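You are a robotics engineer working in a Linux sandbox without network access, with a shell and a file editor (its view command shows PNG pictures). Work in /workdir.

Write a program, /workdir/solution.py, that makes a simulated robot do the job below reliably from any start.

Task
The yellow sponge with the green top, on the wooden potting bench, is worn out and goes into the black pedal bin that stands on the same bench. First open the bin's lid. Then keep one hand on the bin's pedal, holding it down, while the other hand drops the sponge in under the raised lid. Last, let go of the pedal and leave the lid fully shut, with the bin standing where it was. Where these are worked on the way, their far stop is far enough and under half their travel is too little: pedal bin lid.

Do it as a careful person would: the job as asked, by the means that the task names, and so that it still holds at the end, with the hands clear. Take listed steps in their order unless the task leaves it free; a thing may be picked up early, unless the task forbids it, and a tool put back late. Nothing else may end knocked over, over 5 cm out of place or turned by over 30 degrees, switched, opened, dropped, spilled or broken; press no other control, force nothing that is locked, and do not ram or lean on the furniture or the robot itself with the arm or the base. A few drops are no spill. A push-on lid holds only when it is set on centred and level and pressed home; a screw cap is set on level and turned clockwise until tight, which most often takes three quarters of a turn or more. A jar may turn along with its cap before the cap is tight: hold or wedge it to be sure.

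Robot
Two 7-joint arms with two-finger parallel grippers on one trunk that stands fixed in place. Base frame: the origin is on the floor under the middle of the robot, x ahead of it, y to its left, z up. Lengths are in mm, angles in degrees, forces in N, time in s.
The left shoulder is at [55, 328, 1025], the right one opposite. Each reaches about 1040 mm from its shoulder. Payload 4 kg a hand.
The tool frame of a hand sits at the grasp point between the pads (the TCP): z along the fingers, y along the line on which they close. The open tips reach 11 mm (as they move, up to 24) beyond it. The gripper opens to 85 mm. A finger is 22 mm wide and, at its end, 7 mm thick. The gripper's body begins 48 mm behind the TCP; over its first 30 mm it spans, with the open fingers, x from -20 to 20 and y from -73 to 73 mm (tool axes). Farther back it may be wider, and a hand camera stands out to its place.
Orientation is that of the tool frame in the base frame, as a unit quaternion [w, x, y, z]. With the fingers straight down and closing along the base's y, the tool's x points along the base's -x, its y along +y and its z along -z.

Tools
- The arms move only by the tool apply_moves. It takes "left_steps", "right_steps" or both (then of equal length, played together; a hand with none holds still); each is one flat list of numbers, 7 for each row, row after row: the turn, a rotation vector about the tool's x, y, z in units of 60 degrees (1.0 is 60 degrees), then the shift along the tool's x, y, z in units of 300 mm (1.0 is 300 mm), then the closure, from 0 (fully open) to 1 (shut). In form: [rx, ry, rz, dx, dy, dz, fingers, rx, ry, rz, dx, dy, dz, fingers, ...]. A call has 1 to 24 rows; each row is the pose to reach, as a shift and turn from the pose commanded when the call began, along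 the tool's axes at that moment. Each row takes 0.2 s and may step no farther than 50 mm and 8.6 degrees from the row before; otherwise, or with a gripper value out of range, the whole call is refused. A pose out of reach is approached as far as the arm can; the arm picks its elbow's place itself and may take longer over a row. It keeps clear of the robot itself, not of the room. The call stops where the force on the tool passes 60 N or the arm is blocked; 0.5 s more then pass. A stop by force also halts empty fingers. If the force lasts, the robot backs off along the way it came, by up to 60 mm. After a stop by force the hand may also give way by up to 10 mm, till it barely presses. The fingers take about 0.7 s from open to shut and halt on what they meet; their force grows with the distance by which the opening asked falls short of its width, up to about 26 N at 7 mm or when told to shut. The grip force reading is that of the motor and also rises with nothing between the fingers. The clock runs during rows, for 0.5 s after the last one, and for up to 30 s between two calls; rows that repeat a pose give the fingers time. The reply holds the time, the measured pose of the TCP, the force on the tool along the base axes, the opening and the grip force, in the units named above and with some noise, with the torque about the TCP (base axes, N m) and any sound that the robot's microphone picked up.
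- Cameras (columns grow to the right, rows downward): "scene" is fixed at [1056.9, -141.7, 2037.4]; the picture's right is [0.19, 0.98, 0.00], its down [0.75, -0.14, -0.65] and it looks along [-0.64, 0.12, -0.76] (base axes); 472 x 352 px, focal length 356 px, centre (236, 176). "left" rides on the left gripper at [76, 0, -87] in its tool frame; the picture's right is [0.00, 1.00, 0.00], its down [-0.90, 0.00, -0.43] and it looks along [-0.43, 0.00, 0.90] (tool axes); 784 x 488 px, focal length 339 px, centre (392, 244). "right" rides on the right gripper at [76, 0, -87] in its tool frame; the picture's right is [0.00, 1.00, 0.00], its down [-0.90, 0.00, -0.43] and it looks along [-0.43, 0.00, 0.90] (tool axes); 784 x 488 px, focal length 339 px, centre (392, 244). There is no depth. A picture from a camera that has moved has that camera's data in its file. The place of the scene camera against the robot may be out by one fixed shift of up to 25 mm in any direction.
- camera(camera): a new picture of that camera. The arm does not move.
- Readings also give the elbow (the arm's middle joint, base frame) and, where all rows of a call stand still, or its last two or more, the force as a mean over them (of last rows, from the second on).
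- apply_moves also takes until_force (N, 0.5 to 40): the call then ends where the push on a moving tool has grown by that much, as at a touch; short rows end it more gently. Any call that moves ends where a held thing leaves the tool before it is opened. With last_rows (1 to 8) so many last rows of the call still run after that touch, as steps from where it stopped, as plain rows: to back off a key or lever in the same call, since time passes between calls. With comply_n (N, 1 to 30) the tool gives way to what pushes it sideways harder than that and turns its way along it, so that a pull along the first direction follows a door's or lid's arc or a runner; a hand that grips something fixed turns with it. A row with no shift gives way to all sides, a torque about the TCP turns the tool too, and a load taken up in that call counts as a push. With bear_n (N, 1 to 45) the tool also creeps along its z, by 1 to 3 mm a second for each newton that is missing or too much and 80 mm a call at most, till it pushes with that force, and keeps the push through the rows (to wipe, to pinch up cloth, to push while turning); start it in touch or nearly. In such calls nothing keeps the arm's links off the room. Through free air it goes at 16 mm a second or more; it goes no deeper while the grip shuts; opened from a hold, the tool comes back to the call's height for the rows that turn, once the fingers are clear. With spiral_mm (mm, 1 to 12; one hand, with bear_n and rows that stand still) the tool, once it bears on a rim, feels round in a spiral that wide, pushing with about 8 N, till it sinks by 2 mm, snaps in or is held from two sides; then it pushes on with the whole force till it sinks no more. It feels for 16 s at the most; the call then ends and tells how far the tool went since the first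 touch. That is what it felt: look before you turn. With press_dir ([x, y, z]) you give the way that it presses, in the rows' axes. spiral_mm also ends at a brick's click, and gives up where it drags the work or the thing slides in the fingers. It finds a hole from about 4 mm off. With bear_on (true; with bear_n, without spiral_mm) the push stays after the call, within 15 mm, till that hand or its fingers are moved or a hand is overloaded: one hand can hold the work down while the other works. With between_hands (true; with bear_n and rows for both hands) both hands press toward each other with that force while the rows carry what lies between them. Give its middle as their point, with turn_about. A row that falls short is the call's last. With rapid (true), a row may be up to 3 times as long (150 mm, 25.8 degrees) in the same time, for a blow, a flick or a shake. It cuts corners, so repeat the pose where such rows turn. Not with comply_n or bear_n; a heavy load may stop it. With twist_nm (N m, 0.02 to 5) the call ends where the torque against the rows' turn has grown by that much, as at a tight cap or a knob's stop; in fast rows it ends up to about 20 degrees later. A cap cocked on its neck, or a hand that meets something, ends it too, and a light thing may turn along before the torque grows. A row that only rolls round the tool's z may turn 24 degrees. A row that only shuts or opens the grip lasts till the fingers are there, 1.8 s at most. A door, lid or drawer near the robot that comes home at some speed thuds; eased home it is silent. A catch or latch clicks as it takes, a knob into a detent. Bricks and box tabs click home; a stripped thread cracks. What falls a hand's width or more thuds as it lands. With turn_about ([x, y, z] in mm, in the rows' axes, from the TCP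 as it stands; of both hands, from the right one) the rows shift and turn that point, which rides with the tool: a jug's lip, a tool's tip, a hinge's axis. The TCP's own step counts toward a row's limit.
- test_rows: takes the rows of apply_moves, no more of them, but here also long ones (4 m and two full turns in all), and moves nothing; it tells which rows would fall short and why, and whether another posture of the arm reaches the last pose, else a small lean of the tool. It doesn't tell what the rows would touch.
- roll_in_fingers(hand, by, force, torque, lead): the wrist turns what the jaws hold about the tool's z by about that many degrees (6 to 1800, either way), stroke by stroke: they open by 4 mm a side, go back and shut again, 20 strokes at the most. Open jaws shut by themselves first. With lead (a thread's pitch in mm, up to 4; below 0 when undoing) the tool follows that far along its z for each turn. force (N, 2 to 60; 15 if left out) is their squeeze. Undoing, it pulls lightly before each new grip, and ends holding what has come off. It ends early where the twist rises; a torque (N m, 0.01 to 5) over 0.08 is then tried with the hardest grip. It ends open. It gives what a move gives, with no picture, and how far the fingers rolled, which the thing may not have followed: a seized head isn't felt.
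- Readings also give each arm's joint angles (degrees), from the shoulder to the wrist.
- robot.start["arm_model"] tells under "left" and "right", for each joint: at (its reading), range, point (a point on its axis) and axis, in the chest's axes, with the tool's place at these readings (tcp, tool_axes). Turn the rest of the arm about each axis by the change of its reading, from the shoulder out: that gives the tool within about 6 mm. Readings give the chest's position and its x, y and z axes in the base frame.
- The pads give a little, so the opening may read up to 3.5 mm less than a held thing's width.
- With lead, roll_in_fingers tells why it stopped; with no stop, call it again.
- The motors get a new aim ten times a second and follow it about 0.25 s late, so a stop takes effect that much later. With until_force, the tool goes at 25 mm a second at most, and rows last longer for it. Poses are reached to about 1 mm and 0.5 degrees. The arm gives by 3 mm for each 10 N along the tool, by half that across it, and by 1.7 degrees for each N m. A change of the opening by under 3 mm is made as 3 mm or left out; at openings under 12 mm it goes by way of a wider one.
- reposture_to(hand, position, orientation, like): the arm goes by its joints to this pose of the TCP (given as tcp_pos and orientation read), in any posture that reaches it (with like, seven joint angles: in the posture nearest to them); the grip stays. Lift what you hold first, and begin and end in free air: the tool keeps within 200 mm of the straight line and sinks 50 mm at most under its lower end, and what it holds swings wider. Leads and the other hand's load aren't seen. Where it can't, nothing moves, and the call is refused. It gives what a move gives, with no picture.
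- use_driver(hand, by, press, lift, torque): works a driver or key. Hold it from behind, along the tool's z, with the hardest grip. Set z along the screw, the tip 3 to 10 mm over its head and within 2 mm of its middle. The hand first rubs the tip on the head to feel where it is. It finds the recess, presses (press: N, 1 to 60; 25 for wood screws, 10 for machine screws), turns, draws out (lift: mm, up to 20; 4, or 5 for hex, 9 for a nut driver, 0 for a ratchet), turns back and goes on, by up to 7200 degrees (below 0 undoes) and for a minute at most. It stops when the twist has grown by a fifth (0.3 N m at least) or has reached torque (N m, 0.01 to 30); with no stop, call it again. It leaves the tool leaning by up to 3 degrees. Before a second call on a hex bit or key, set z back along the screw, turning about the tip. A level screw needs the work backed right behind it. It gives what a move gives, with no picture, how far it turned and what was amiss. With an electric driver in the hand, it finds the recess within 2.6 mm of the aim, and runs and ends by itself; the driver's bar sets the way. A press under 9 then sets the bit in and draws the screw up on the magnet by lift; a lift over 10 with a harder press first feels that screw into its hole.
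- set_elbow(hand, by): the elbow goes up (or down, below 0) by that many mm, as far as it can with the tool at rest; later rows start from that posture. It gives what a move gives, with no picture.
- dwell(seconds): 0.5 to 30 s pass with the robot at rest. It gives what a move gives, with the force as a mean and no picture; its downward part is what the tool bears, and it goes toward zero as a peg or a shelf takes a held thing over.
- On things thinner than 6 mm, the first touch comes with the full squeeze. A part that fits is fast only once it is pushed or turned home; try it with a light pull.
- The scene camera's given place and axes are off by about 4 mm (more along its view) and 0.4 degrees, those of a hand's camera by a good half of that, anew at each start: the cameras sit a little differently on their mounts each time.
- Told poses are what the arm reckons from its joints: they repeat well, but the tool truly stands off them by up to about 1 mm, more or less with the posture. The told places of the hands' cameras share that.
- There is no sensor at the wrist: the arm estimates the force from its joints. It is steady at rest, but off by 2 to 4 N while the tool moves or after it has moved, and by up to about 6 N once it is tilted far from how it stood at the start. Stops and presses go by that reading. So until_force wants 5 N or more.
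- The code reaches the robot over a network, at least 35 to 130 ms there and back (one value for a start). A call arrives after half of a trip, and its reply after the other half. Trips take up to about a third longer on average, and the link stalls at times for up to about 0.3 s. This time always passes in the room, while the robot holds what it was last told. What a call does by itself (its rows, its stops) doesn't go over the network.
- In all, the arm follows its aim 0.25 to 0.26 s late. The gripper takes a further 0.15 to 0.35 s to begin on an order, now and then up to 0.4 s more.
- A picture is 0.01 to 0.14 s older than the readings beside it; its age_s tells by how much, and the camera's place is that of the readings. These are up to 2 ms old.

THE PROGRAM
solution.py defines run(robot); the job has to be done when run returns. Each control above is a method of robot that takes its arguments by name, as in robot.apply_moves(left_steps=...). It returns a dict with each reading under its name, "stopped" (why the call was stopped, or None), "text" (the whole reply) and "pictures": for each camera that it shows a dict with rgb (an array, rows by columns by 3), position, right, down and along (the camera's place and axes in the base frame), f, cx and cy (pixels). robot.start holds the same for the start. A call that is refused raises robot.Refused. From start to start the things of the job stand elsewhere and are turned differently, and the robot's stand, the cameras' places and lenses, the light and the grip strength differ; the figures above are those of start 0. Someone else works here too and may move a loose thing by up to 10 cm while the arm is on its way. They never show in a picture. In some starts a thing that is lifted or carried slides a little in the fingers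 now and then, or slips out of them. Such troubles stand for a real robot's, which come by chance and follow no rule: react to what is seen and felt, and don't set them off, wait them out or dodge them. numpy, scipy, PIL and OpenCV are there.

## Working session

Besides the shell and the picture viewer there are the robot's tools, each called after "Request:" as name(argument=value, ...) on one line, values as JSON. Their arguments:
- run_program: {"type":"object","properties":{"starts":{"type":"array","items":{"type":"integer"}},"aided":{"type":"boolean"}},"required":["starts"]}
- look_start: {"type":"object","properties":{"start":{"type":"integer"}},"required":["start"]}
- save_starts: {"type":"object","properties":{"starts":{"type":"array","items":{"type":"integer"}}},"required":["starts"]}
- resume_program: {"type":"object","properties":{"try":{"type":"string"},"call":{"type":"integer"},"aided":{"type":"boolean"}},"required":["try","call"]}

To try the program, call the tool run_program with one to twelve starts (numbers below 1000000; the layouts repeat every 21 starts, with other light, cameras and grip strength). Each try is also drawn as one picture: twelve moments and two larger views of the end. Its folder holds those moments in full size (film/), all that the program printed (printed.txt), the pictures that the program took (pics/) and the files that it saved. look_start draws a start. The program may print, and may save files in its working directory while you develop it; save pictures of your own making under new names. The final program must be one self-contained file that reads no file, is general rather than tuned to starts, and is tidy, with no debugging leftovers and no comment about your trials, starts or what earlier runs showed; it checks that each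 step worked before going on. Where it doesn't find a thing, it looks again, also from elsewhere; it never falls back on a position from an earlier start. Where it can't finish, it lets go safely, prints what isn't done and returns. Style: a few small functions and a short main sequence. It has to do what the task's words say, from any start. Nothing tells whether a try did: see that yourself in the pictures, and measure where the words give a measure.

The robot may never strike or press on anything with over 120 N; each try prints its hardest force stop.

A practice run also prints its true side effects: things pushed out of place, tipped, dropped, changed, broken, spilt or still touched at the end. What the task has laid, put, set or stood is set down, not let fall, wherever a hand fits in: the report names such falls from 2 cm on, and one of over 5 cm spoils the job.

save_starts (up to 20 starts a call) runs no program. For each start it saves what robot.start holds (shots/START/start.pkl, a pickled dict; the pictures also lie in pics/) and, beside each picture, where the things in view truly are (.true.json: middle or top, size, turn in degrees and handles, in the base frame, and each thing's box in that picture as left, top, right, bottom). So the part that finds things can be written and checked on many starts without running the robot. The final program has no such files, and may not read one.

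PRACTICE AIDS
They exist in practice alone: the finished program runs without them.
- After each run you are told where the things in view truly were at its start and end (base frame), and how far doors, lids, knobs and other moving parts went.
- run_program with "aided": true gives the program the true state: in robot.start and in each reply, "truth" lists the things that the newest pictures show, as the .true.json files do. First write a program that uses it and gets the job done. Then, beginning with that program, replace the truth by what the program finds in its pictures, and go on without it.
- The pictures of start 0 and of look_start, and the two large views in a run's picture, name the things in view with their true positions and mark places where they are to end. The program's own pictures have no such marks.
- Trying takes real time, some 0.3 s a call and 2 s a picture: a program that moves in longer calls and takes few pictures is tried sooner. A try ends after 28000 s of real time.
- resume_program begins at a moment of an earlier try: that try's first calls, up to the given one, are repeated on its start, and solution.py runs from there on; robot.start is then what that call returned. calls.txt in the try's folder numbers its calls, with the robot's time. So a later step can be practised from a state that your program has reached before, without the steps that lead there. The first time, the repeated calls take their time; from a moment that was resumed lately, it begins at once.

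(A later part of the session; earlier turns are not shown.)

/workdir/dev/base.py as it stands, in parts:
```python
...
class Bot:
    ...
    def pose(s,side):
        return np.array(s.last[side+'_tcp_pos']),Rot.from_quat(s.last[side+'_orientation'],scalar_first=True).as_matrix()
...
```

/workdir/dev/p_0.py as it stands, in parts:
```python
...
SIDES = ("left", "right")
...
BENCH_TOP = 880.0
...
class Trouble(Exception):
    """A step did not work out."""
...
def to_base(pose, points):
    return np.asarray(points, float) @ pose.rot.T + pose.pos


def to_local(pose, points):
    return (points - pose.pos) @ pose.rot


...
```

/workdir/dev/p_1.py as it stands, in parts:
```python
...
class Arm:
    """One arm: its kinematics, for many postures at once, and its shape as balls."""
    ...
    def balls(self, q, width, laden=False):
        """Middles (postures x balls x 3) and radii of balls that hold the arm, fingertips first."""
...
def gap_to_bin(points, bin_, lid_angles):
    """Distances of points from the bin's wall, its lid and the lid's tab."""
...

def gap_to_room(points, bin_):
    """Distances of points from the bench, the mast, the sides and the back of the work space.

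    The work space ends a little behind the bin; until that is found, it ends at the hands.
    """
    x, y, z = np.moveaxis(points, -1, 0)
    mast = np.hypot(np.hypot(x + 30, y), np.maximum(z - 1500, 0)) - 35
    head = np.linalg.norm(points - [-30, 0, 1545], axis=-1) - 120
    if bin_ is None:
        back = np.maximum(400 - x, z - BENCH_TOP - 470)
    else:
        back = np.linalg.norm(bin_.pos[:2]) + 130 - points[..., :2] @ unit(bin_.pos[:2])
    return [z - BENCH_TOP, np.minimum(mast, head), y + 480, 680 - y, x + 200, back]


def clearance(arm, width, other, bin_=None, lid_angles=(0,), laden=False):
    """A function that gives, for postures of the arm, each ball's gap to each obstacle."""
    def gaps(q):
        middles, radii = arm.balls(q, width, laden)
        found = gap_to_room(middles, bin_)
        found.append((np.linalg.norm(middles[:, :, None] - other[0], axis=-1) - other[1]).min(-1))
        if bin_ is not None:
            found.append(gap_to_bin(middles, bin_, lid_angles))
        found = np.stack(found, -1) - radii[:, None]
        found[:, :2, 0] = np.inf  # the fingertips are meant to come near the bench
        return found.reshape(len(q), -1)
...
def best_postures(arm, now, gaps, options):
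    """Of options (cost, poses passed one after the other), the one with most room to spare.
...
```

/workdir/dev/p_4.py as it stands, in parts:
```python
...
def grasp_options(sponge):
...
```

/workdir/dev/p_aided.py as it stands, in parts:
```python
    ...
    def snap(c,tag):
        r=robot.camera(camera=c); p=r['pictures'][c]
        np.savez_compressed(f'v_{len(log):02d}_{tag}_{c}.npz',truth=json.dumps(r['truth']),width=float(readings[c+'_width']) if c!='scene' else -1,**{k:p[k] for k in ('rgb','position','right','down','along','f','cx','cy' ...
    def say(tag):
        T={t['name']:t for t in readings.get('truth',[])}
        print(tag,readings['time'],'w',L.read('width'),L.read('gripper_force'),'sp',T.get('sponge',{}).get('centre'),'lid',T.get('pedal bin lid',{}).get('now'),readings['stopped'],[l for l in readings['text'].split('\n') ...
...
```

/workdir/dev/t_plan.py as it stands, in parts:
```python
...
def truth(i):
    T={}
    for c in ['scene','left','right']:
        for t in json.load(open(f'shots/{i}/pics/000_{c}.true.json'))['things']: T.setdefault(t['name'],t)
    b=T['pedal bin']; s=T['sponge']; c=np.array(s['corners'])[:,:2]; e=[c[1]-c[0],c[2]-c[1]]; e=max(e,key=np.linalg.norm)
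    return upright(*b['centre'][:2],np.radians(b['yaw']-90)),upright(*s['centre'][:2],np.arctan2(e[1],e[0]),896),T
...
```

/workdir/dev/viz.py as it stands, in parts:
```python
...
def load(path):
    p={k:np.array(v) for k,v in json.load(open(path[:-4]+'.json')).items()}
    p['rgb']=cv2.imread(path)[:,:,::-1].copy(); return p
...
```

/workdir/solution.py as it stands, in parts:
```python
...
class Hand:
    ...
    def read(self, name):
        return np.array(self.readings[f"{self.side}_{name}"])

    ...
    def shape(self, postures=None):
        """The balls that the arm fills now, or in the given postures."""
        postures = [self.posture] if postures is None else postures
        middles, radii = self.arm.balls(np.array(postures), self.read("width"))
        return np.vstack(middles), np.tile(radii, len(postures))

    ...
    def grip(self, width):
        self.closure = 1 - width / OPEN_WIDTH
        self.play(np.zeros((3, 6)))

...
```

```bash
cd /workdir; cat dev/p_2.py dev/p_4.py dev/p_aided.py dev/viz.py dev/t_plan.py; ls runs; nproc
```

```text
# ---------------------------------------------------------------- moving

class Hand:
    """One hand of the robot, with the readings that both hands share."""

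    def __init__(self, robot, readings, side):
        self.robot, self.readings, self.side = robot, readings, side
        self.arm = Arm(robot.start, side)
        self.closure = 0.0

    def read(self, name):
        return np.array(self.readings[f"{self.side}_{name}"])

    @property
    def pose(self):
        return Pose(self.read("tcp_pos"),
                    Rotation.from_quat(np.roll(self.read("orientation"), -1)).as_matrix())

    @property
    def posture(self):
        return np.radians(self.read("joint angles"))

    def shape(self, postures=None):
        """The balls that the arm fills now, or in the given postures."""
        postures = [self.posture] if postures is None else postures
        middles, radii = self.arm.balls(np.array(postures), self.read("width"))
        return np.vstack(middles), np.tile(radii, len(postures))

    def command(self, control, **arguments):
        """Works a control and tells why it stopped early, if it did."""
        reply = getattr(self.robot, control)(**arguments)
        self.readings.update(reply)
        return reply["stopped"]

    def play(self, rows, **limits):
        steps = [float(x) for row in rows for x in (*row, self.closure)]
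        return self.command("apply_moves", **{f"{self.side}_steps": steps}, **limits)

    def glide(self, goal, step=25, **limits):
        """Moves the tool straight to a pose nearby."""
        now = self.pose
        shift = to_local(now, goal.pos)
        spin = Rotation.from_matrix(now.rot.T @ goal.rot).as_rotvec(degrees=True)
        count = min(24, int(max(np.linalg.norm(shift) / step, np.linalg.norm(spin) / 5)) + 1)
        shares = np.linspace(0, 1, count + 1)[1:, None]
        return self.play(shares * np.r_[spin / 60, shift / 300], **limits)

    def grip(self, width):
        self.closure = 1 - width / OPEN_WIDTH
        self.play(np.zeros((3, 6)))

    def travel(self, goal, gaps):
        """Goes to a posture along a route that keeps clear."""
        route = plan_route(self.arm, self.posture, goal, gaps)
        for a, b in zip(route, route[1:]):
            for q in np.linspace(a, b, int(np.abs(b - a).max() / 0.7) + 2)[1:]:
                tool = self.arm.forward(q[None])[0]
                quaternion = np.roll(Rotation.from_matrix(tool.rot[0]).as_quat(), 1)
                stopped = self.command("reposture_to", hand=self.side, position=tool.pos[0].tolist(),
                                       orientation=quaternion.tolist(), like=np.degrees(q).tolist())
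                dev = np.linalg.norm(self.arm.forward(q[None])[1][0,3]-self.read('elbow'))
                if dev > 10: print('elbow off', dev, np.degrees(q).round(), self.read('joint angles'))
                if stopped:
                    raise Trouble(stopped)

    def look(self):
        return self.robot.camera(camera=self.side)["pictures"][self.side]


# ---------------------------------------------------------------- the poses to choose from

def directions(count):
    return [turn(UP, angle)[:, 0] for angle in np.arange(count) * 2 * np.pi / count]


def lookout(hand):
    """High over the bench's edge, with the camera on top and looking down."""
    pos = np.array([420, 335 if hand.side == "left" else -335, BENCH_TOP + 540])
    goal = Pose(pos, leaning([-1, 0, 0], np.pi / 4, 0))
    return hand.arm.solve(goal, np.radians([[0, -10, 0, 65, 0, 85, 0]]))[0][0]


def grasp_options(sponge):
    for pitch, sideways, roll in product(np.radians([0, 15, -15, 30, -30, 45, -45]),
                                         np.radians([0, 8, -8, 16, -16]), (0, np.pi)):
        rot = sponge.rot @ turn([1, 0, 0], sideways) @ leaning([1, 0, 0], pitch, roll)
        tip_drop = np.abs(rot[2]) @ [11, 33, 21]
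        grasp = Pose(np.r_[sponge.pos[:2], BENCH_TOP + 3 + tip_drop], rot)
        yield 12 * pitch ** 2 + 150 * sideways ** 2, [backed_off(grasp, 130), grasp]


def press_options(bin_):
    for towards, tilt, roll in product(directions(16), np.radians([25, 35, 45]), np.arange(8)):
        if towards[0] > 0.1:
            rot = bin_.rot @ leaning(towards, tilt, roll * np.pi / 4)
            touch = backed_off(Pose(to_base(bin_, PEDAL_SPOT) + 5 * UP, rot), SHUT_TIP)
            yield 6 * tilt ** 2, [backed_off(touch, 110), raised(touch, -PEDAL_TRAVEL)]


def wait_options(bin_, spot, rot):
    """Beside the bin's rim, as nearly as may be over the spot where the sponge lay."""
    for towards, away, height, tilt in product(directions(24), (220, 260, 300, 350), (30, 90), (0.4, 0.9)):
        pos = bin_.pos + away * towards + (BIN_RIM + height) * UP
        back = unit(rot[1] - pos * [1, 1, 0])
        yield (np.linalg.norm((pos - spot)[:2]) / 40) ** 2, [Pose(pos, leaning(back, tilt, np.arctan2(-back[1], -back[0])))]


def drop_options(bin_):
    for towards, (tilt, off, height), roll in product(
            directions(16), [(20, 10, 0), (35, 10, 5), (50, 15, 10), (65, 25, 30), (75, 35, 45)], (-2, -1, 0, 1, 2)):
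        rot = bin_.rot @ leaning(towards, np.radians(tilt), np.arctan2(-towards[1], -towards[0]) + roll * np.pi / 4)
        drop = Pose(to_base(bin_, off * towards + [5, 0, BIN_RIM + height]), rot)
        yield 4 * np.radians(tilt) ** 2, [raised(backed_off(drop, 60), 60), drop]


def truth_of(reply):
    T={t['name']:t for t in reply['truth']}
    b=T.get('pedal bin'); s=T.get('sponge')
    if b: b=upright(*b['centre'][:2],np.radians(b['yaw']-90))
    if s:
        c=np.array(s['corners'])[:,:2]; e=max([c[1]-c[0],c[2]-c[1]],key=np.linalg.norm); s=upright(*s['centre'][:2],np.arctan2(e[1],e[0]),s['centre'][2])
    return b,s
def run(robot):
    import json
    readings=dict(robot.start); L,R=[Hand(robot,readings,s) for s in SIDES]
    log=[]
    def snap(c,tag):
        r=robot.camera(camera=c); p=r['pictures'][c]
        np.savez_compressed(f'v_{len(log):02d}_{tag}_{c}.npz',truth=json.dumps(r['truth']),width=float(readings[c+'_width']) if c!='scene' else -1,**{k:p[k] for k in ('rgb','position','right','down','along','f','cx','cy')}); log.append(c); return r
    def say(tag):
        T={t['name']:t for t in readings.get('truth',[])}
        print(tag,readings['time'],'w',L.read('width'),L.read('gripper_force'),'sp',T.get('sponge',{}).get('centre'),'lid',T.get('pedal bin lid',{}).get('now'),readings['stopped'],[l for l in readings['text'].split('\n') if 'heard' in l],'F',R.read('contact_force')[2])
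    for h,o in((R,L),(L,R)): h.travel(lookout(h),clearance(h.arm,85,o.shape()))
    snap('scene','survey'); b1,s1=truth_of(snap('right','survey')); b,s=truth_of(snap('left','survey')); b=b or b1; s=s or s1
    try:
        for _ in range(4):
            g=clearance(L.arm,85,R.shape(),b); c,poses,qs=best_postures(L.arm,L.posture,g,grasp_options(s))
            L.travel(qs[0],g); s2=truth_of(snap('left','pregrasp'))[1]; say('pregrasp')
            if np.linalg.norm(s2.pos-s.pos)>8: print('MOVED',s.pos,s2.pos); s=s2; continue
            L.glide(backed_off(poses[1],35)); L.glide(poses[1],until_force=10); say('down')
            s2=truth_of(snap('left','grasp'))[1]
            if np.linalg.norm(s2.pos-s.pos)>8: print('MOVED late',s.pos,s2.pos); s=s2; L.glide(poses[0]); continue
            break
        L.grip(44); say('shut'); L.glide(poses[0]); say('lifted'); snap('left','lifted')
        R.grip(0)
        g=clearance(R.arm,0,L.shape([lookout(L)]),b); c,pp,qp=best_postures(R.arm,R.posture,g,press_options(b))
        sweep=np.linspace(0,LID_RAISED,5)
        c,pw,qw=best_postures(L.arm,L.posture,clearance(L.arm,60,R.shape(qp),b,sweep,True),wait_options(b,s.pos,(None,np.array([55,328,0]))))
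        L.travel(qw[0],clearance(L.arm,60,R.shape(),b,[0],True)); say('wait')
        R.travel(qp[0],clearance(R.arm,0,L.shape(),b)); say('prepress'); snap('right','prepress')
        R.glide(raised(pp[1],PEDAL_TRAVEL+6))
        R.glide(pp[1],step=3)
        for i in range(10):
            z=R.pose.pos[2]; R.glide(raised(R.pose,-3)); print('press',R.pose.pos[2]-pp[1].pos[2],R.read('contact_force'))
            if z-R.pose.pos[2]<1: break
        say('pressed'); snap('scene','open'); snap('left','open')
        g=clearance(L.arm,85,R.shape(),b,[LID_RAISED],True); c,pd,qd=best_postures(L.arm,L.posture,g,drop_options(b))
        L.travel(qd[0],g); say('above'); L.glide(pd[1]); say('in'); L.grip(85); say('dropped'); snap('left','dropped')
        L.glide(pd[0]); say('after'); snap('left','after')
        L.travel(lookout(L),clearance(L.arm,85,R.shape(),b,[LID_RAISED])); say('back')
        R.glide(raised(R.pose,24),step=2.5); say('r1'); R.glide(raised(R.pose,20),step=1); say('released')
        R.glide(pp[0]); R.travel(lookout(R),clearance(R.arm,0,L.shape(),b))
        snap('left','end'); snap('right','end')
    except Trouble as e:
        print('TROUBLE',e); say('trouble'); print(readings['text']); robot.dwell(seconds=2); snap('left','trouble'); snap('right','trouble'); snap('scene','trouble')
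import numpy as np, cv2, json, pickle
def load(path):
    p={k:np.array(v) for k,v in json.load(open(path[:-4]+'.json')).items()}
    p['rgb']=cv2.imread(path)[:,:,::-1].copy(); return p
def proj(p,X):
    d=np.asarray(X,float)-p['position']; z=d@p['along']
    return np.stack([p['cx']+p['f']*(d@p['right'])/z,p['cy']+p['f']*(d@p['down'])/z],-1),z
def back(p,u,v,z):
    d=p['along']+(u-p['cx'])/p['f']*p['right']+(v-p['cy'])/p['f']*p['down']
    return p['position']+d*(z-p['position'][2])/d[2]
def ortho(p,z=880,x=(200,1200),y=(-900,900),s=2):
    X,Y=np.meshgrid(np.arange(x[1],x[0],-s),np.arange(y[1],y[0],-s),indexing='ij')
    uv,d=proj(p,np.stack([X,Y,X*0+z],-1)); uv[d<=0]=-1
    im=cv2.remap(p['rgb'],uv[...,0].astype('f4')-.5,uv[...,1].astype('f4')-.5,cv2.INTER_LINEAR)[:,:,::-1].copy()
    for a in range(x[0],x[1],100): cv2.line(im,(0,int((x[1]-a)/s)),(im.shape[1],int((x[1]-a)/s)),(255,255,0),1); cv2.putText(im,str(a),(2,int((x[1]-a)/s)-2),0,.4,(0,0,255))
    for a in range(y[0],y[1],100): cv2.line(im,(int((y[1]-a)/s),0),(int((y[1]-a)/s),im.shape[0]),(255,255,0),1); cv2.putText(im,str(a),(int((y[1]-a)/s)+2,12),0,.4,(0,0,255))
    return im
def mont(ims,cols):
    ims=list(ims)
    while len(ims)%cols: ims.append(np.zeros_like(ims[0]))
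    return np.vstack([np.hstack(ims[i:i+cols]) for i in range(0,len(ims),cols)])
def tri(obs):
    A=np.zeros((3,3));b=np.zeros(3)
    for p,(u,v) in obs:
        d=p['along']+(u-p['cx'])/p['f']*p['right']+(v-p['cy'])/p['f']*p['down']; d=d/np.linalg.norm(d)
        M=np.eye(3)-np.outer(d,d); A+=M; b+=M@p['position']
    return np.linalg.solve(A,b)
def shot(i,c='scene'): return pickle.load(open(f'/workdir/shots/{i}/start.pkl','rb'))['pictures'][c]
def npz(f):
    d=dict(np.load(f)); d['truth']={t['name']:t for t in json.loads(str(d['truth']))}
    for k in('f','cx','cy','width'): d[k]=float(d[k])
    return d
def sheet(files,cols=3,scale=.65,out='/workdir/pics/o.png'):
    ims=[]
    for f in files:
        im=npz(f)['rgb'][:,:,::-1] if f.endswith('npz') else cv2.imread(f)
        h=int(488*scale); w=int(784*scale); im=cv2.resize(im,(int(im.shape[1]*h/im.shape[0]),h),interpolation=cv2.INTER_AREA); o=np.zeros((h,w,3),'u1'); o[:,:im.shape[1]]=im[:,:w]
        cv2.putText(o,f.split('runs/')[-1].replace('/pics','')[-38:],(4,14),0,.45,(0,255,255),1); ims.append(o)
    cv2.imwrite(out,mont(ims,cols))
if __name__=='__main__':
    import sys; sheet(sys.argv[3:],int(sys.argv[1]),float(sys.argv[2]))
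import sys,pickle,json,time
exec(open('dev/p_0.py').read()+open('dev/p_1.py').read())
np.set_printoptions(precision=0,suppress=True,linewidth=200)
def truth(i):
    T={}
    for c in ['scene','left','right']:
        for t in json.load(open(f'shots/{i}/pics/000_{c}.true.json'))['things']: T.setdefault(t['name'],t)
    b=T['pedal bin']; s=T['sponge']; c=np.array(s['corners'])[:,:2]; e=[c[1]-c[0],c[2]-c[1]]; e=max(e,key=np.linalg.norm)
    return upright(*b['centre'][:2],np.radians(b['yaw']-90)),upright(*s['centre'][:2],np.arctan2(e[1],e[0]),896),T
def around(n): return [np.array([np.cos(a),np.sin(a),0]) for a in np.arange(n)*2*np.pi/n]
def press_opts(b):
    for t,tilt,roll in product(around(16),np.radians([25,35,45]),np.arange(8)*np.pi/4):
        if t[0]<0.1: continue
        rot=b.rot@leaning(t,tilt,roll); touch=backed_off(Pose(to_base(b,PEDAL_SPOT)+5*UP,rot),SHUT_TIP)
        yield 6*tilt**2,[backed_off(touch,110),raised(touch,-PEDAL_TRAVEL)]
def grasp_opts(s):
    for pitch,side,roll in product(np.radians([0,15,-15,30,-30,45,-45]),np.radians([0,12,-12,24,-24]),(0,np.pi)):
        rot=s.rot@turn([1,0,0],side)@leaning([1,0,0],pitch,roll); g=Pose(s.pos+4*UP,rot)
        yield 8*pitch**2+40*side**2,[backed_off(g,130),g]
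def drop_opts(b):
    for t,tilt,roll in product(around(12),np.radians([20,35,50]),np.arange(8)*np.pi/4):
        rot=b.rot@leaning(t,tilt,roll); g=Pose(to_base(b,[15,0,BIN_RIM+5]),rot)
        yield 3*tilt**2,[backed_off(g,120),g]
if __name__=='__main__':
  for i in range(21):
    st=pickle.load(open(f'shots/{i}/start.pkl','rb')); A={s:Arm(st,s) for s in SIDES}; b,sp,T=truth(i)
    sv=np.radians([0,-13,0,63,0,86,0])
    def bl(s,q,w=85): m,r=A[s].balls(q[None],w); return m[0],r
    t0=time.time()
    for S,P in [SIDES,SIDES[::-1]]:
        g=clearance(A[S],85,bl(P,sv),b); cg,_,qg=best_postures(A[S],sv,g,grasp_opts(sp))
        g2=clearance(A[P],0,bl(S,sv),b); cp,_,qp=best_postures(A[P],sv,g2,press_opts(b))
        g3=clearance(A[S],85,bl(P,qp[-1],0),b,[LID_RAISED],True); cd,_,qd=best_postures(A[S],qg[0],g3,drop_opts(b))
        g4=clearance(A[S],85,bl(P,qp[-1],0),b,[LID_RAISED]); c4,_,q4=best_postures(A[S],sv,g4,grasp_opts(sp))
        print(i,S,'grasp %.0f press %.0f drop %.0f lategrasp %.0f'%(cg,cp,cd,c4),'gaps',np.array([g(qg[-1][None]).min(),g2(qp[-1][None]).min(),g3(qd[-1][None]).min(),g4(q4[-1][None]).min()]),np.degrees(qp[-1]),np.degrees(qd[-1]))
  print(time.time()-t0)
003_start15
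004_start1
005_start4
006_start4
007_start1
008_start1
009_start1
010_start1
011_start0
011_start15
011_start17
011_start19
011_start3
011_start7
2
```

```bash
cd /workdir; ls runs/011_start0 runs/011_start3; python3 dev/viz.py 3 0.65 runs/011_start{0,3,7,15,17,19}/v_0[12]_survey*.npz
```

```text
runs/011_start0:
calls.txt
film
film.png
pics
printed.txt
solution.py
v_00_survey_scene.npz
v_01_survey_right.npz
v_02_survey_left.npz
v_03_pregrasp_left.npz
v_04_grasp_left.npz
v_05_lifted_left.npz
v_06_prepress_right.npz
v_07_open_scene.npz
v_08_open_left.npz
v_09_dropped_left.npz
v_10_after_left.npz
v_11_end_left.npz
v_12_end_right.npz

runs/011_start3:
calls.txt
film
film.png
pics
printed.txt
solution.py
v_00_survey_scene.npz
v_01_survey_right.npz
v_02_survey_left.npz
v_03_pregrasp_left.npz
v_04_grasp_left.npz
v_05_lifted_left.npz
v_06_prepress_right.npz
v_07_open_scene.npz
v_08_open_left.npz
v_09_dropped_left.npz
v_10_after_left.npz
v_11_end_left.npz
v_12_end_right.npz
```

View /workdir/pics/o.png

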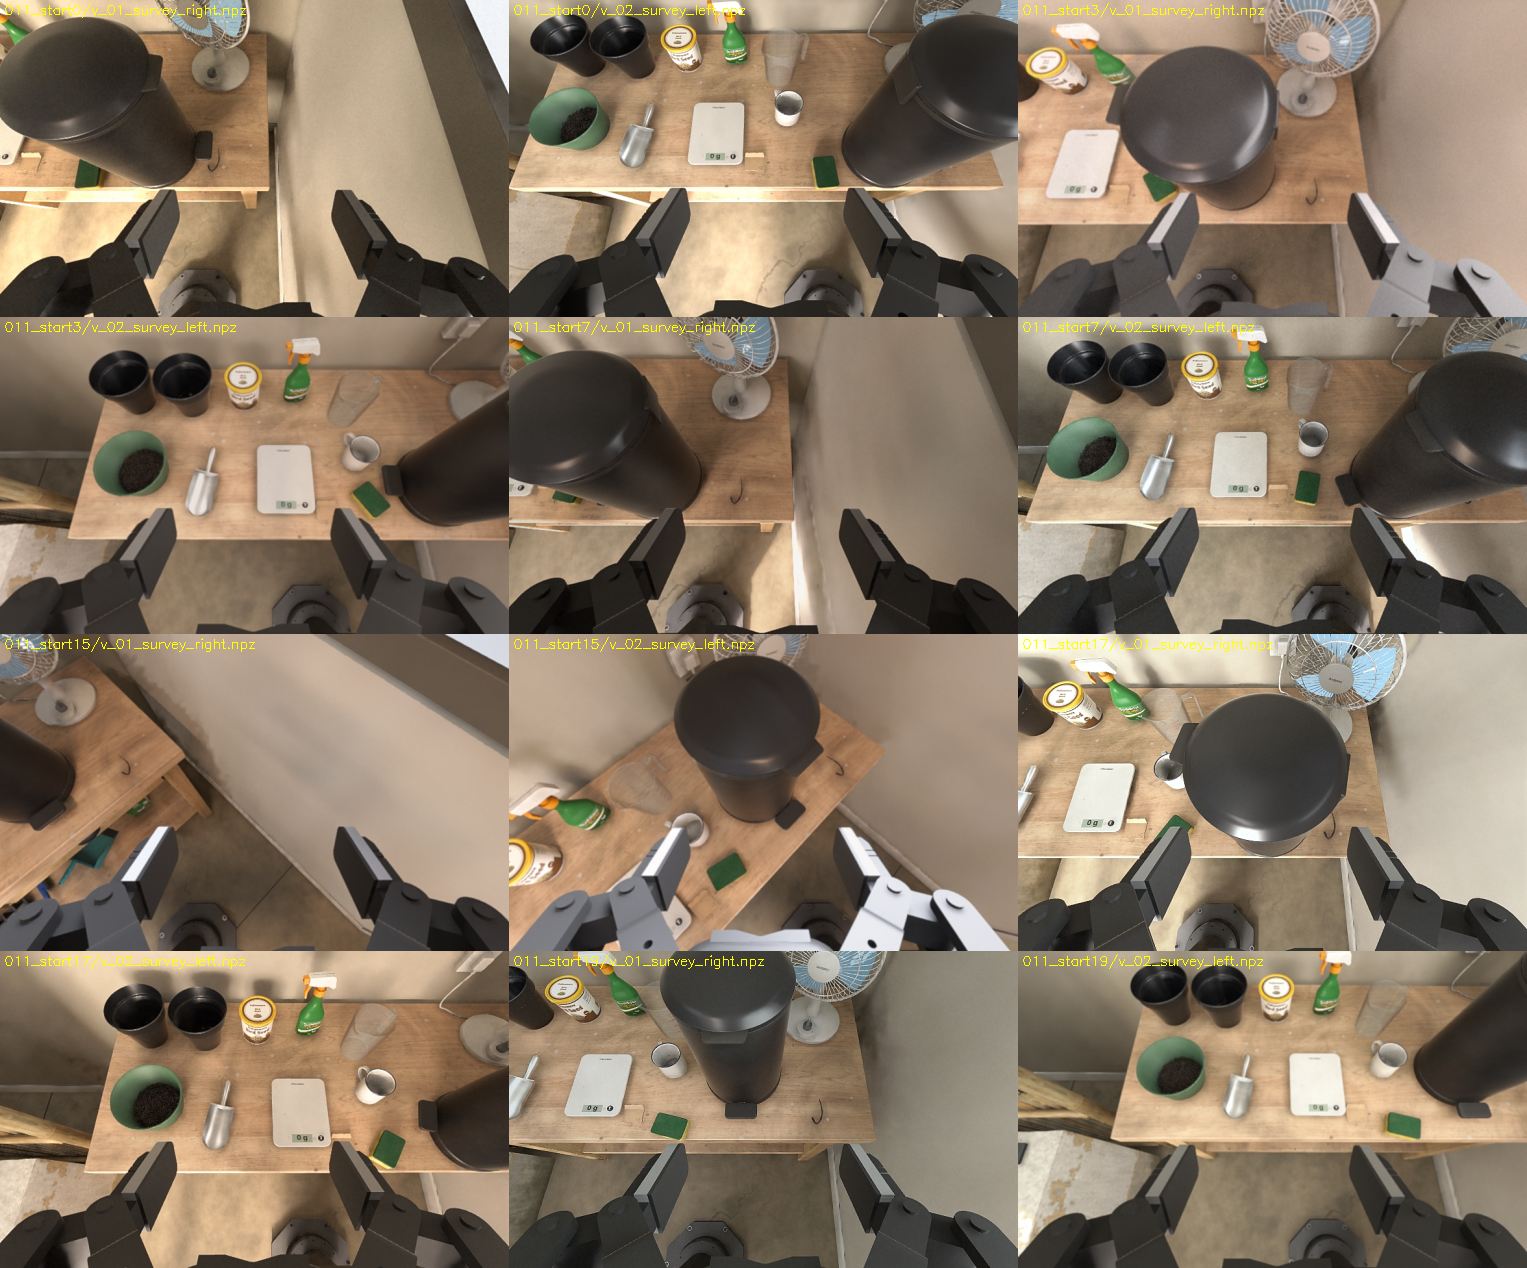

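```bash
cd /workdir; python3 dev/viz.py 4 0.5 runs/011_start{0,3,17}/v_{03,04,05,06,07,08,09,10}*.npz
```

```text
(no output)
```

View /workdir/pics/o.png

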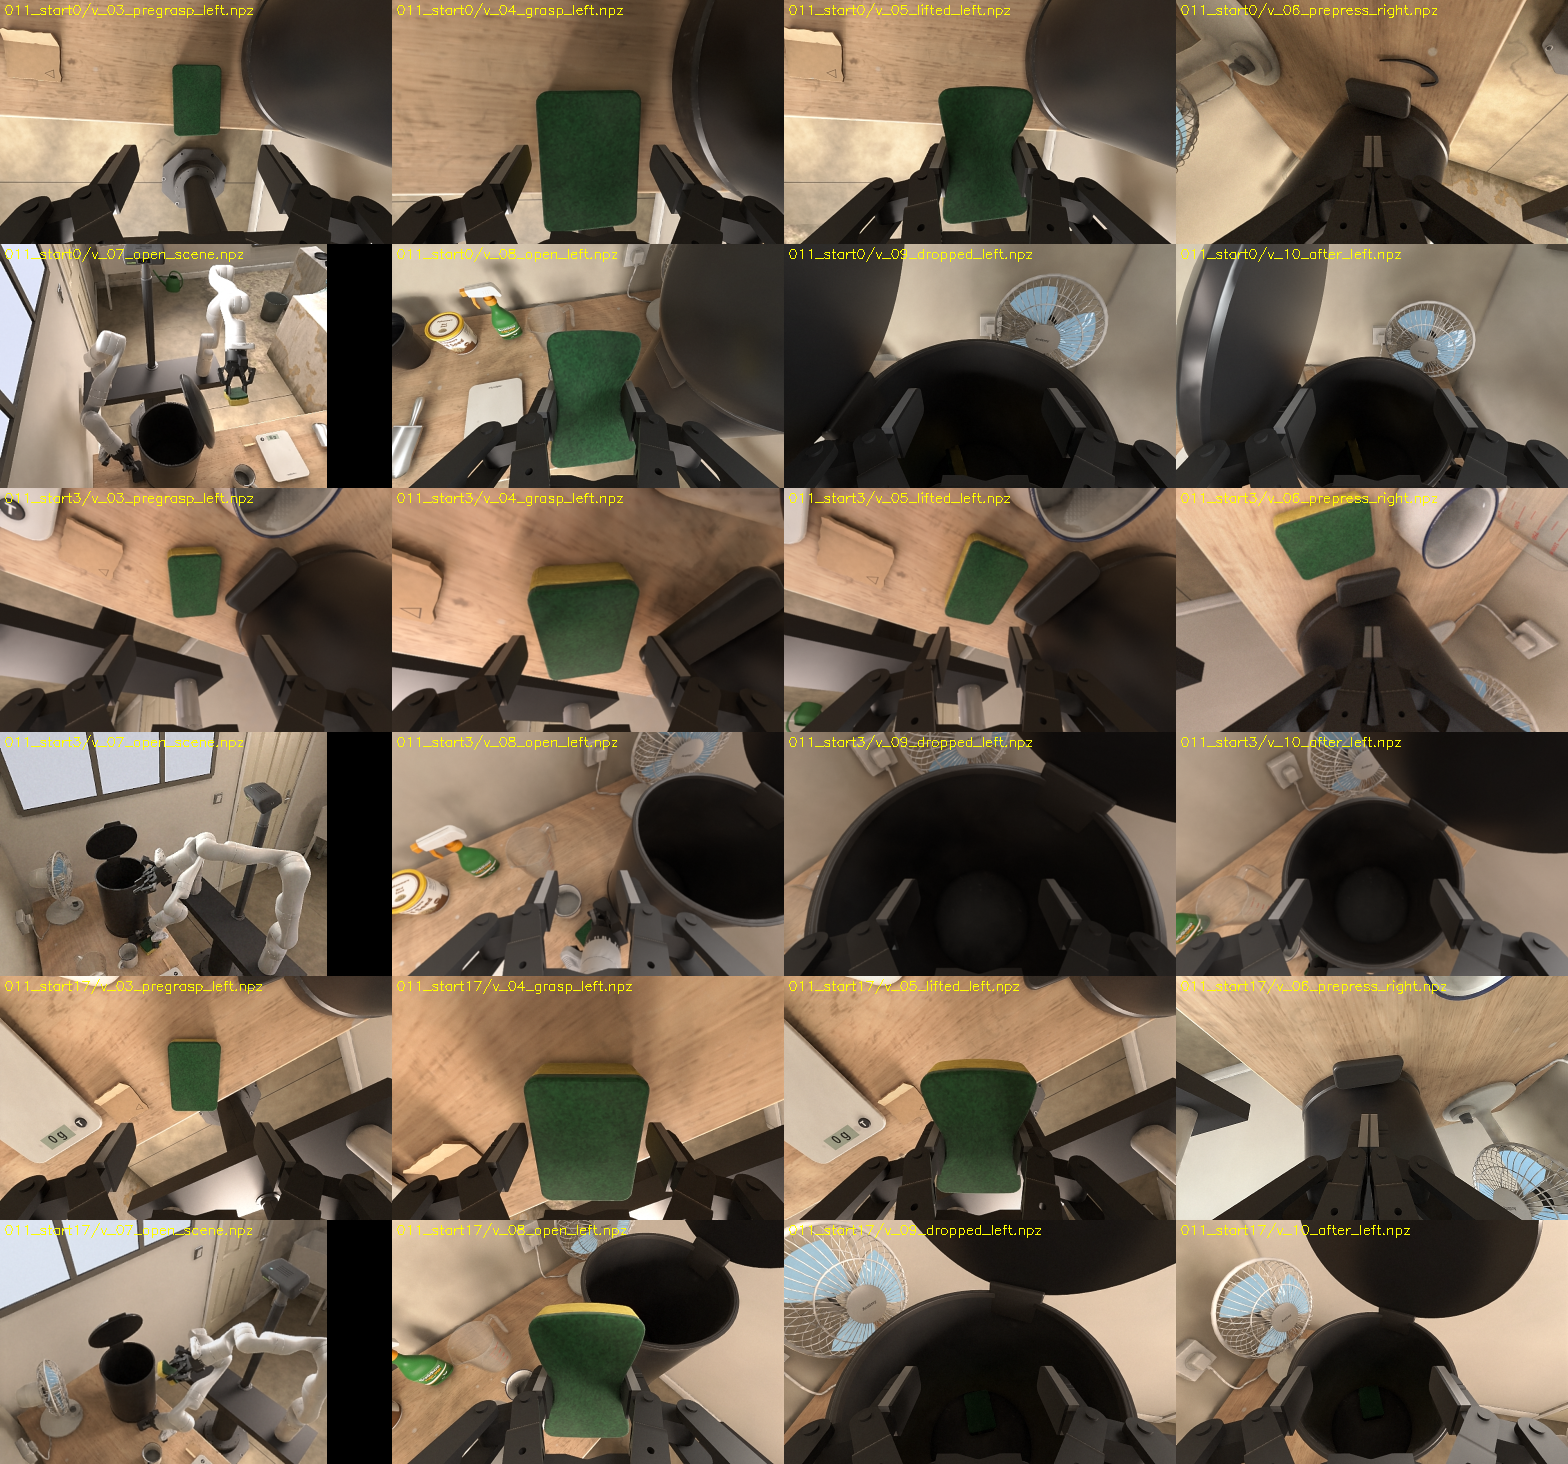

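```bash
cd /workdir; python3 - <<'E'
import re
s=open('dev/p_1.py').read()
s=s.replace('''def gap_to_room(''','''def gap_to_box(points, pose, low, high):
    p = to_local(pose, points)
    return np.linalg.norm(p - np.clip(p, low, high), axis=-1)


def gap_to_room(''')
s=s.replace('''            found.append(gap_to_bin(middles, bin_, lid_angles))
''','''            found.append(gap_to_bin(middles, bin_, lid_angles))
            if width: found.append(gap_to_box(middles, bin_, [120, -45, 0], [175, 45, 44]))
''')
open('dev/p_1.py','w').write(s)
s=open('dev/p_4.py').read()
s=s.replace('''    for pitch, sideways, roll in product(np.radians([0, 15, -15, 30, -30, 45, -45]),
                                         np.radians([0, 8, -8, 16, -16]), (0, np.pi)):''','''    for pitch, sideways, roll, along in product(np.radians([0, 15, -15, 30, -30, 45, -45]),
                                         np.radians([0, 8, -8, 16, -16]), (0, np.pi), (0, 12, -12, 24, -24)):''')
s=s.replace("np.r_[sponge.pos[:2], BENCH_TOP","np.r_[to_base(sponge,[along,0,0])[:2], BENCH_TOP").replace("150 * sideways ** 2,","150 * sideways ** 2 + (along/12)**2,")
open('dev/p_4.py','w').write(s)
s=open('dev/p_aided.py').read()
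s=s.replace("        print(tag,readings['time']","        if tag in('shut','dropped','trouble') or readings['stopped']: print(tag,readings['time']")
s=s.replace("; print('press',R.pose.pos[2]-pp[1].pos[2],R.read('contact_force'))","")
s=s.replace("g=clearance(L.arm,85,R.shape(),b); c,poses,qs=best_postures(L.arm,L.posture,g,grasp_options(s))","L.grip(76); g=clearance(L.arm,76,R.shape(),b); c,poses,qs=best_postures(L.arm,L.posture,g,grasp_options(s))\n            if c==np.inf: raise Trouble('no grasp')")
s=s.replace("say('above');","say('above'); snap('left','above');")
open('dev/p_aided.py','w').write(s)
E
cat > dev/t2.py <<'E'
import sys,pickle,json,time
exec(open('dev/p_0.py').read()+open('dev/p_1.py').read()+open('dev/p_4.py').read())
src=open('dev/t_plan.py').read(); exec(src[src.index('def truth'):src.index('def around')])
np.set_printoptions(precision=0,suppress=True,linewidth=200)
sv=np.radians([0,-13,0,63,0,86,0])
for i in range(21):
    st=pickle.load(open(f'shots/{i}/start.pkl','rb')); A={s:Arm(st,s) for s in SIDES}; b,sp,T=truth(i)
    m,r=A['right'].balls(sv[None],85)
    g=clearance(A['left'],76,(m[0],r),b); t0=time.time(); c,p,q=best_postures(A['left'],sv,g,grasp_options(sp))
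    G=g(q[-1][None]).reshape(-1,9)
    mug=[t for n,t in T.items() if 'mug' in n]
    print(i,'%.0f'%c,G.min(0),to_local(sp,p[1].pos),np.degrees(np.arccos(-p[1].rot[2,2])).round(),to_local(b,sp.pos),[to_local(sp,np.array(t['centre'])) for t in mug],round(time.time()-t0,1))
print(list(T))
E
python3 dev/t2.py
```

```text
0 10 [ 31. 236. 571. 299. 234. 157. 455.  26. 254.] [12.  0. 14.] 17.0 [-190.  -76.   16.] [] 0.4
1 6 [ 30. 190. 499. 317. 236. 212. 370.  36. 106.] [ 0.  0. 12.] 8.0 [ 119. -196.   16.] [array([-146.,   52.,   24.])] 0.3
2 3 [ 32. 265. 531. 296. 250. 202. 413.  58. 137.] [0. 0. 8.] 0.0 [ 117. -230.   16.] [] 0.4
3 16 [ 31. 263. 438. 299. 252. 148. 401.  51.   9.] [-24.  -0.  14.] 17.0 [213.  55.  16.] [] 0.4
4 3 [ 33. 260. 429. 299. 242. 249. 313.  54.  83.] [ 0.  0. 10.] 15.0 [ 153. -189.   16.] [] 0.4
5 2 [ 32. 244. 525. 310. 241. 249. 390.  77. 126.] [0. 0. 8.] 0.0 [ 166. -225.   16.] [] 0.3
6 5 [ 33. 245. 417. 308. 241. 271. 283.  37.  73.] [ 0.  0. 10.] 15.0 [ 133. -185.   16.] [] 0.4
7 5 [ 33. 264. 643. 293. 236.  97. 510.  67.  30.] [ 0.  0. 10.] 15.0 [256. -42.  16.] [] 0.4
8 6 [ 30. 263. 566. 299. 250.  60. 479.  44. 296.] [ 0.  0. 12.] 8.0 [-236.   16.   16.] [] 0.3
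9 4 [ 33. 261. 421. 302. 254. 237. 375.  55. 126.] [ 0.  0. 10.] 15.0 [ 132. -194.   16.] [] 0.4
10 2 [ 32. 266. 534. 293. 245. 233. 393.  83. 149.] [0. 0. 8.] 0.0 [ 138. -234.   16.] [array([-53., 160.,  24.])] 0.4
11 5 [ 33. 230. 508. 304. 237. 252. 412.  38.  67.] [ 0.  0. 10.] 15.0 [ 185. -131.   16.] [array([-148.,  190.,   24.])] 0.3
12 2 [ 33. 264. 527. 294. 240. 247. 445.  68. 146.] [ 0.  0. 10.] 15.0 [ 144. -230.   16.] [] 0.3
13 8 [ 33. 194. 536. 306. 232. 164. 402.  58.  19.] [-12.   0.  10.] 15.0 [245.  -9.  16.] [] 0.3
14 3 [ 33. 265. 552. 296. 250. 133. 490.  70. 163.] [ 0.  0. 10.] 15.0 [  65. -223.   16.] [] 0.3
15 2 [ 32. 251. 764. 156. 223. 252. 565.  82. 150.] [0. 0. 8.] 0.0 [ 134. -235.   16.] [array([-42., 158.,  24.])] 0.3
16 3 [ 33. 266. 442. 293. 244. 279. 396.  66.  93.] [ 0.  0. 10.] 15.0 [ 195. -157.   16.] [] 0.3
17 3 [ 32. 218. 347. 320. 240. 215. 250.  67.  70.] [0. 0. 8.] 0.0 [252. 121.  16.] [] 0.3
18 4 [ 33. 224. 482. 314. 240. 158. 360.  40. 111.] [ 0.  0. 10.] 15.0 [  91. -223.   16.] [] 0.3
19 3 [ 33. 256. 348. 307. 251. 310. 343. 102. 132.] [ 0.  0. 10.] 15.0 [ 194. -211.   16.] [] 0.3
20 3 [ 32. 256. 520. 305. 247. 219. 400.  58. 137.] [0. 0. 8.] 0.0 [ 126. -218.   16.] [] 0.3
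['pedal bin lid', 'pedal', 'sponge', 'pedal bin', 'kitchen scale tare button', 'curved rim offcut', 'torn cardboard piece', 'kitchen scale', 'soil scoop']
```

```bash
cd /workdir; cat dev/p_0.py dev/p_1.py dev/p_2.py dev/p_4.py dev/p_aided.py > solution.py
```

```text
(no output)
```

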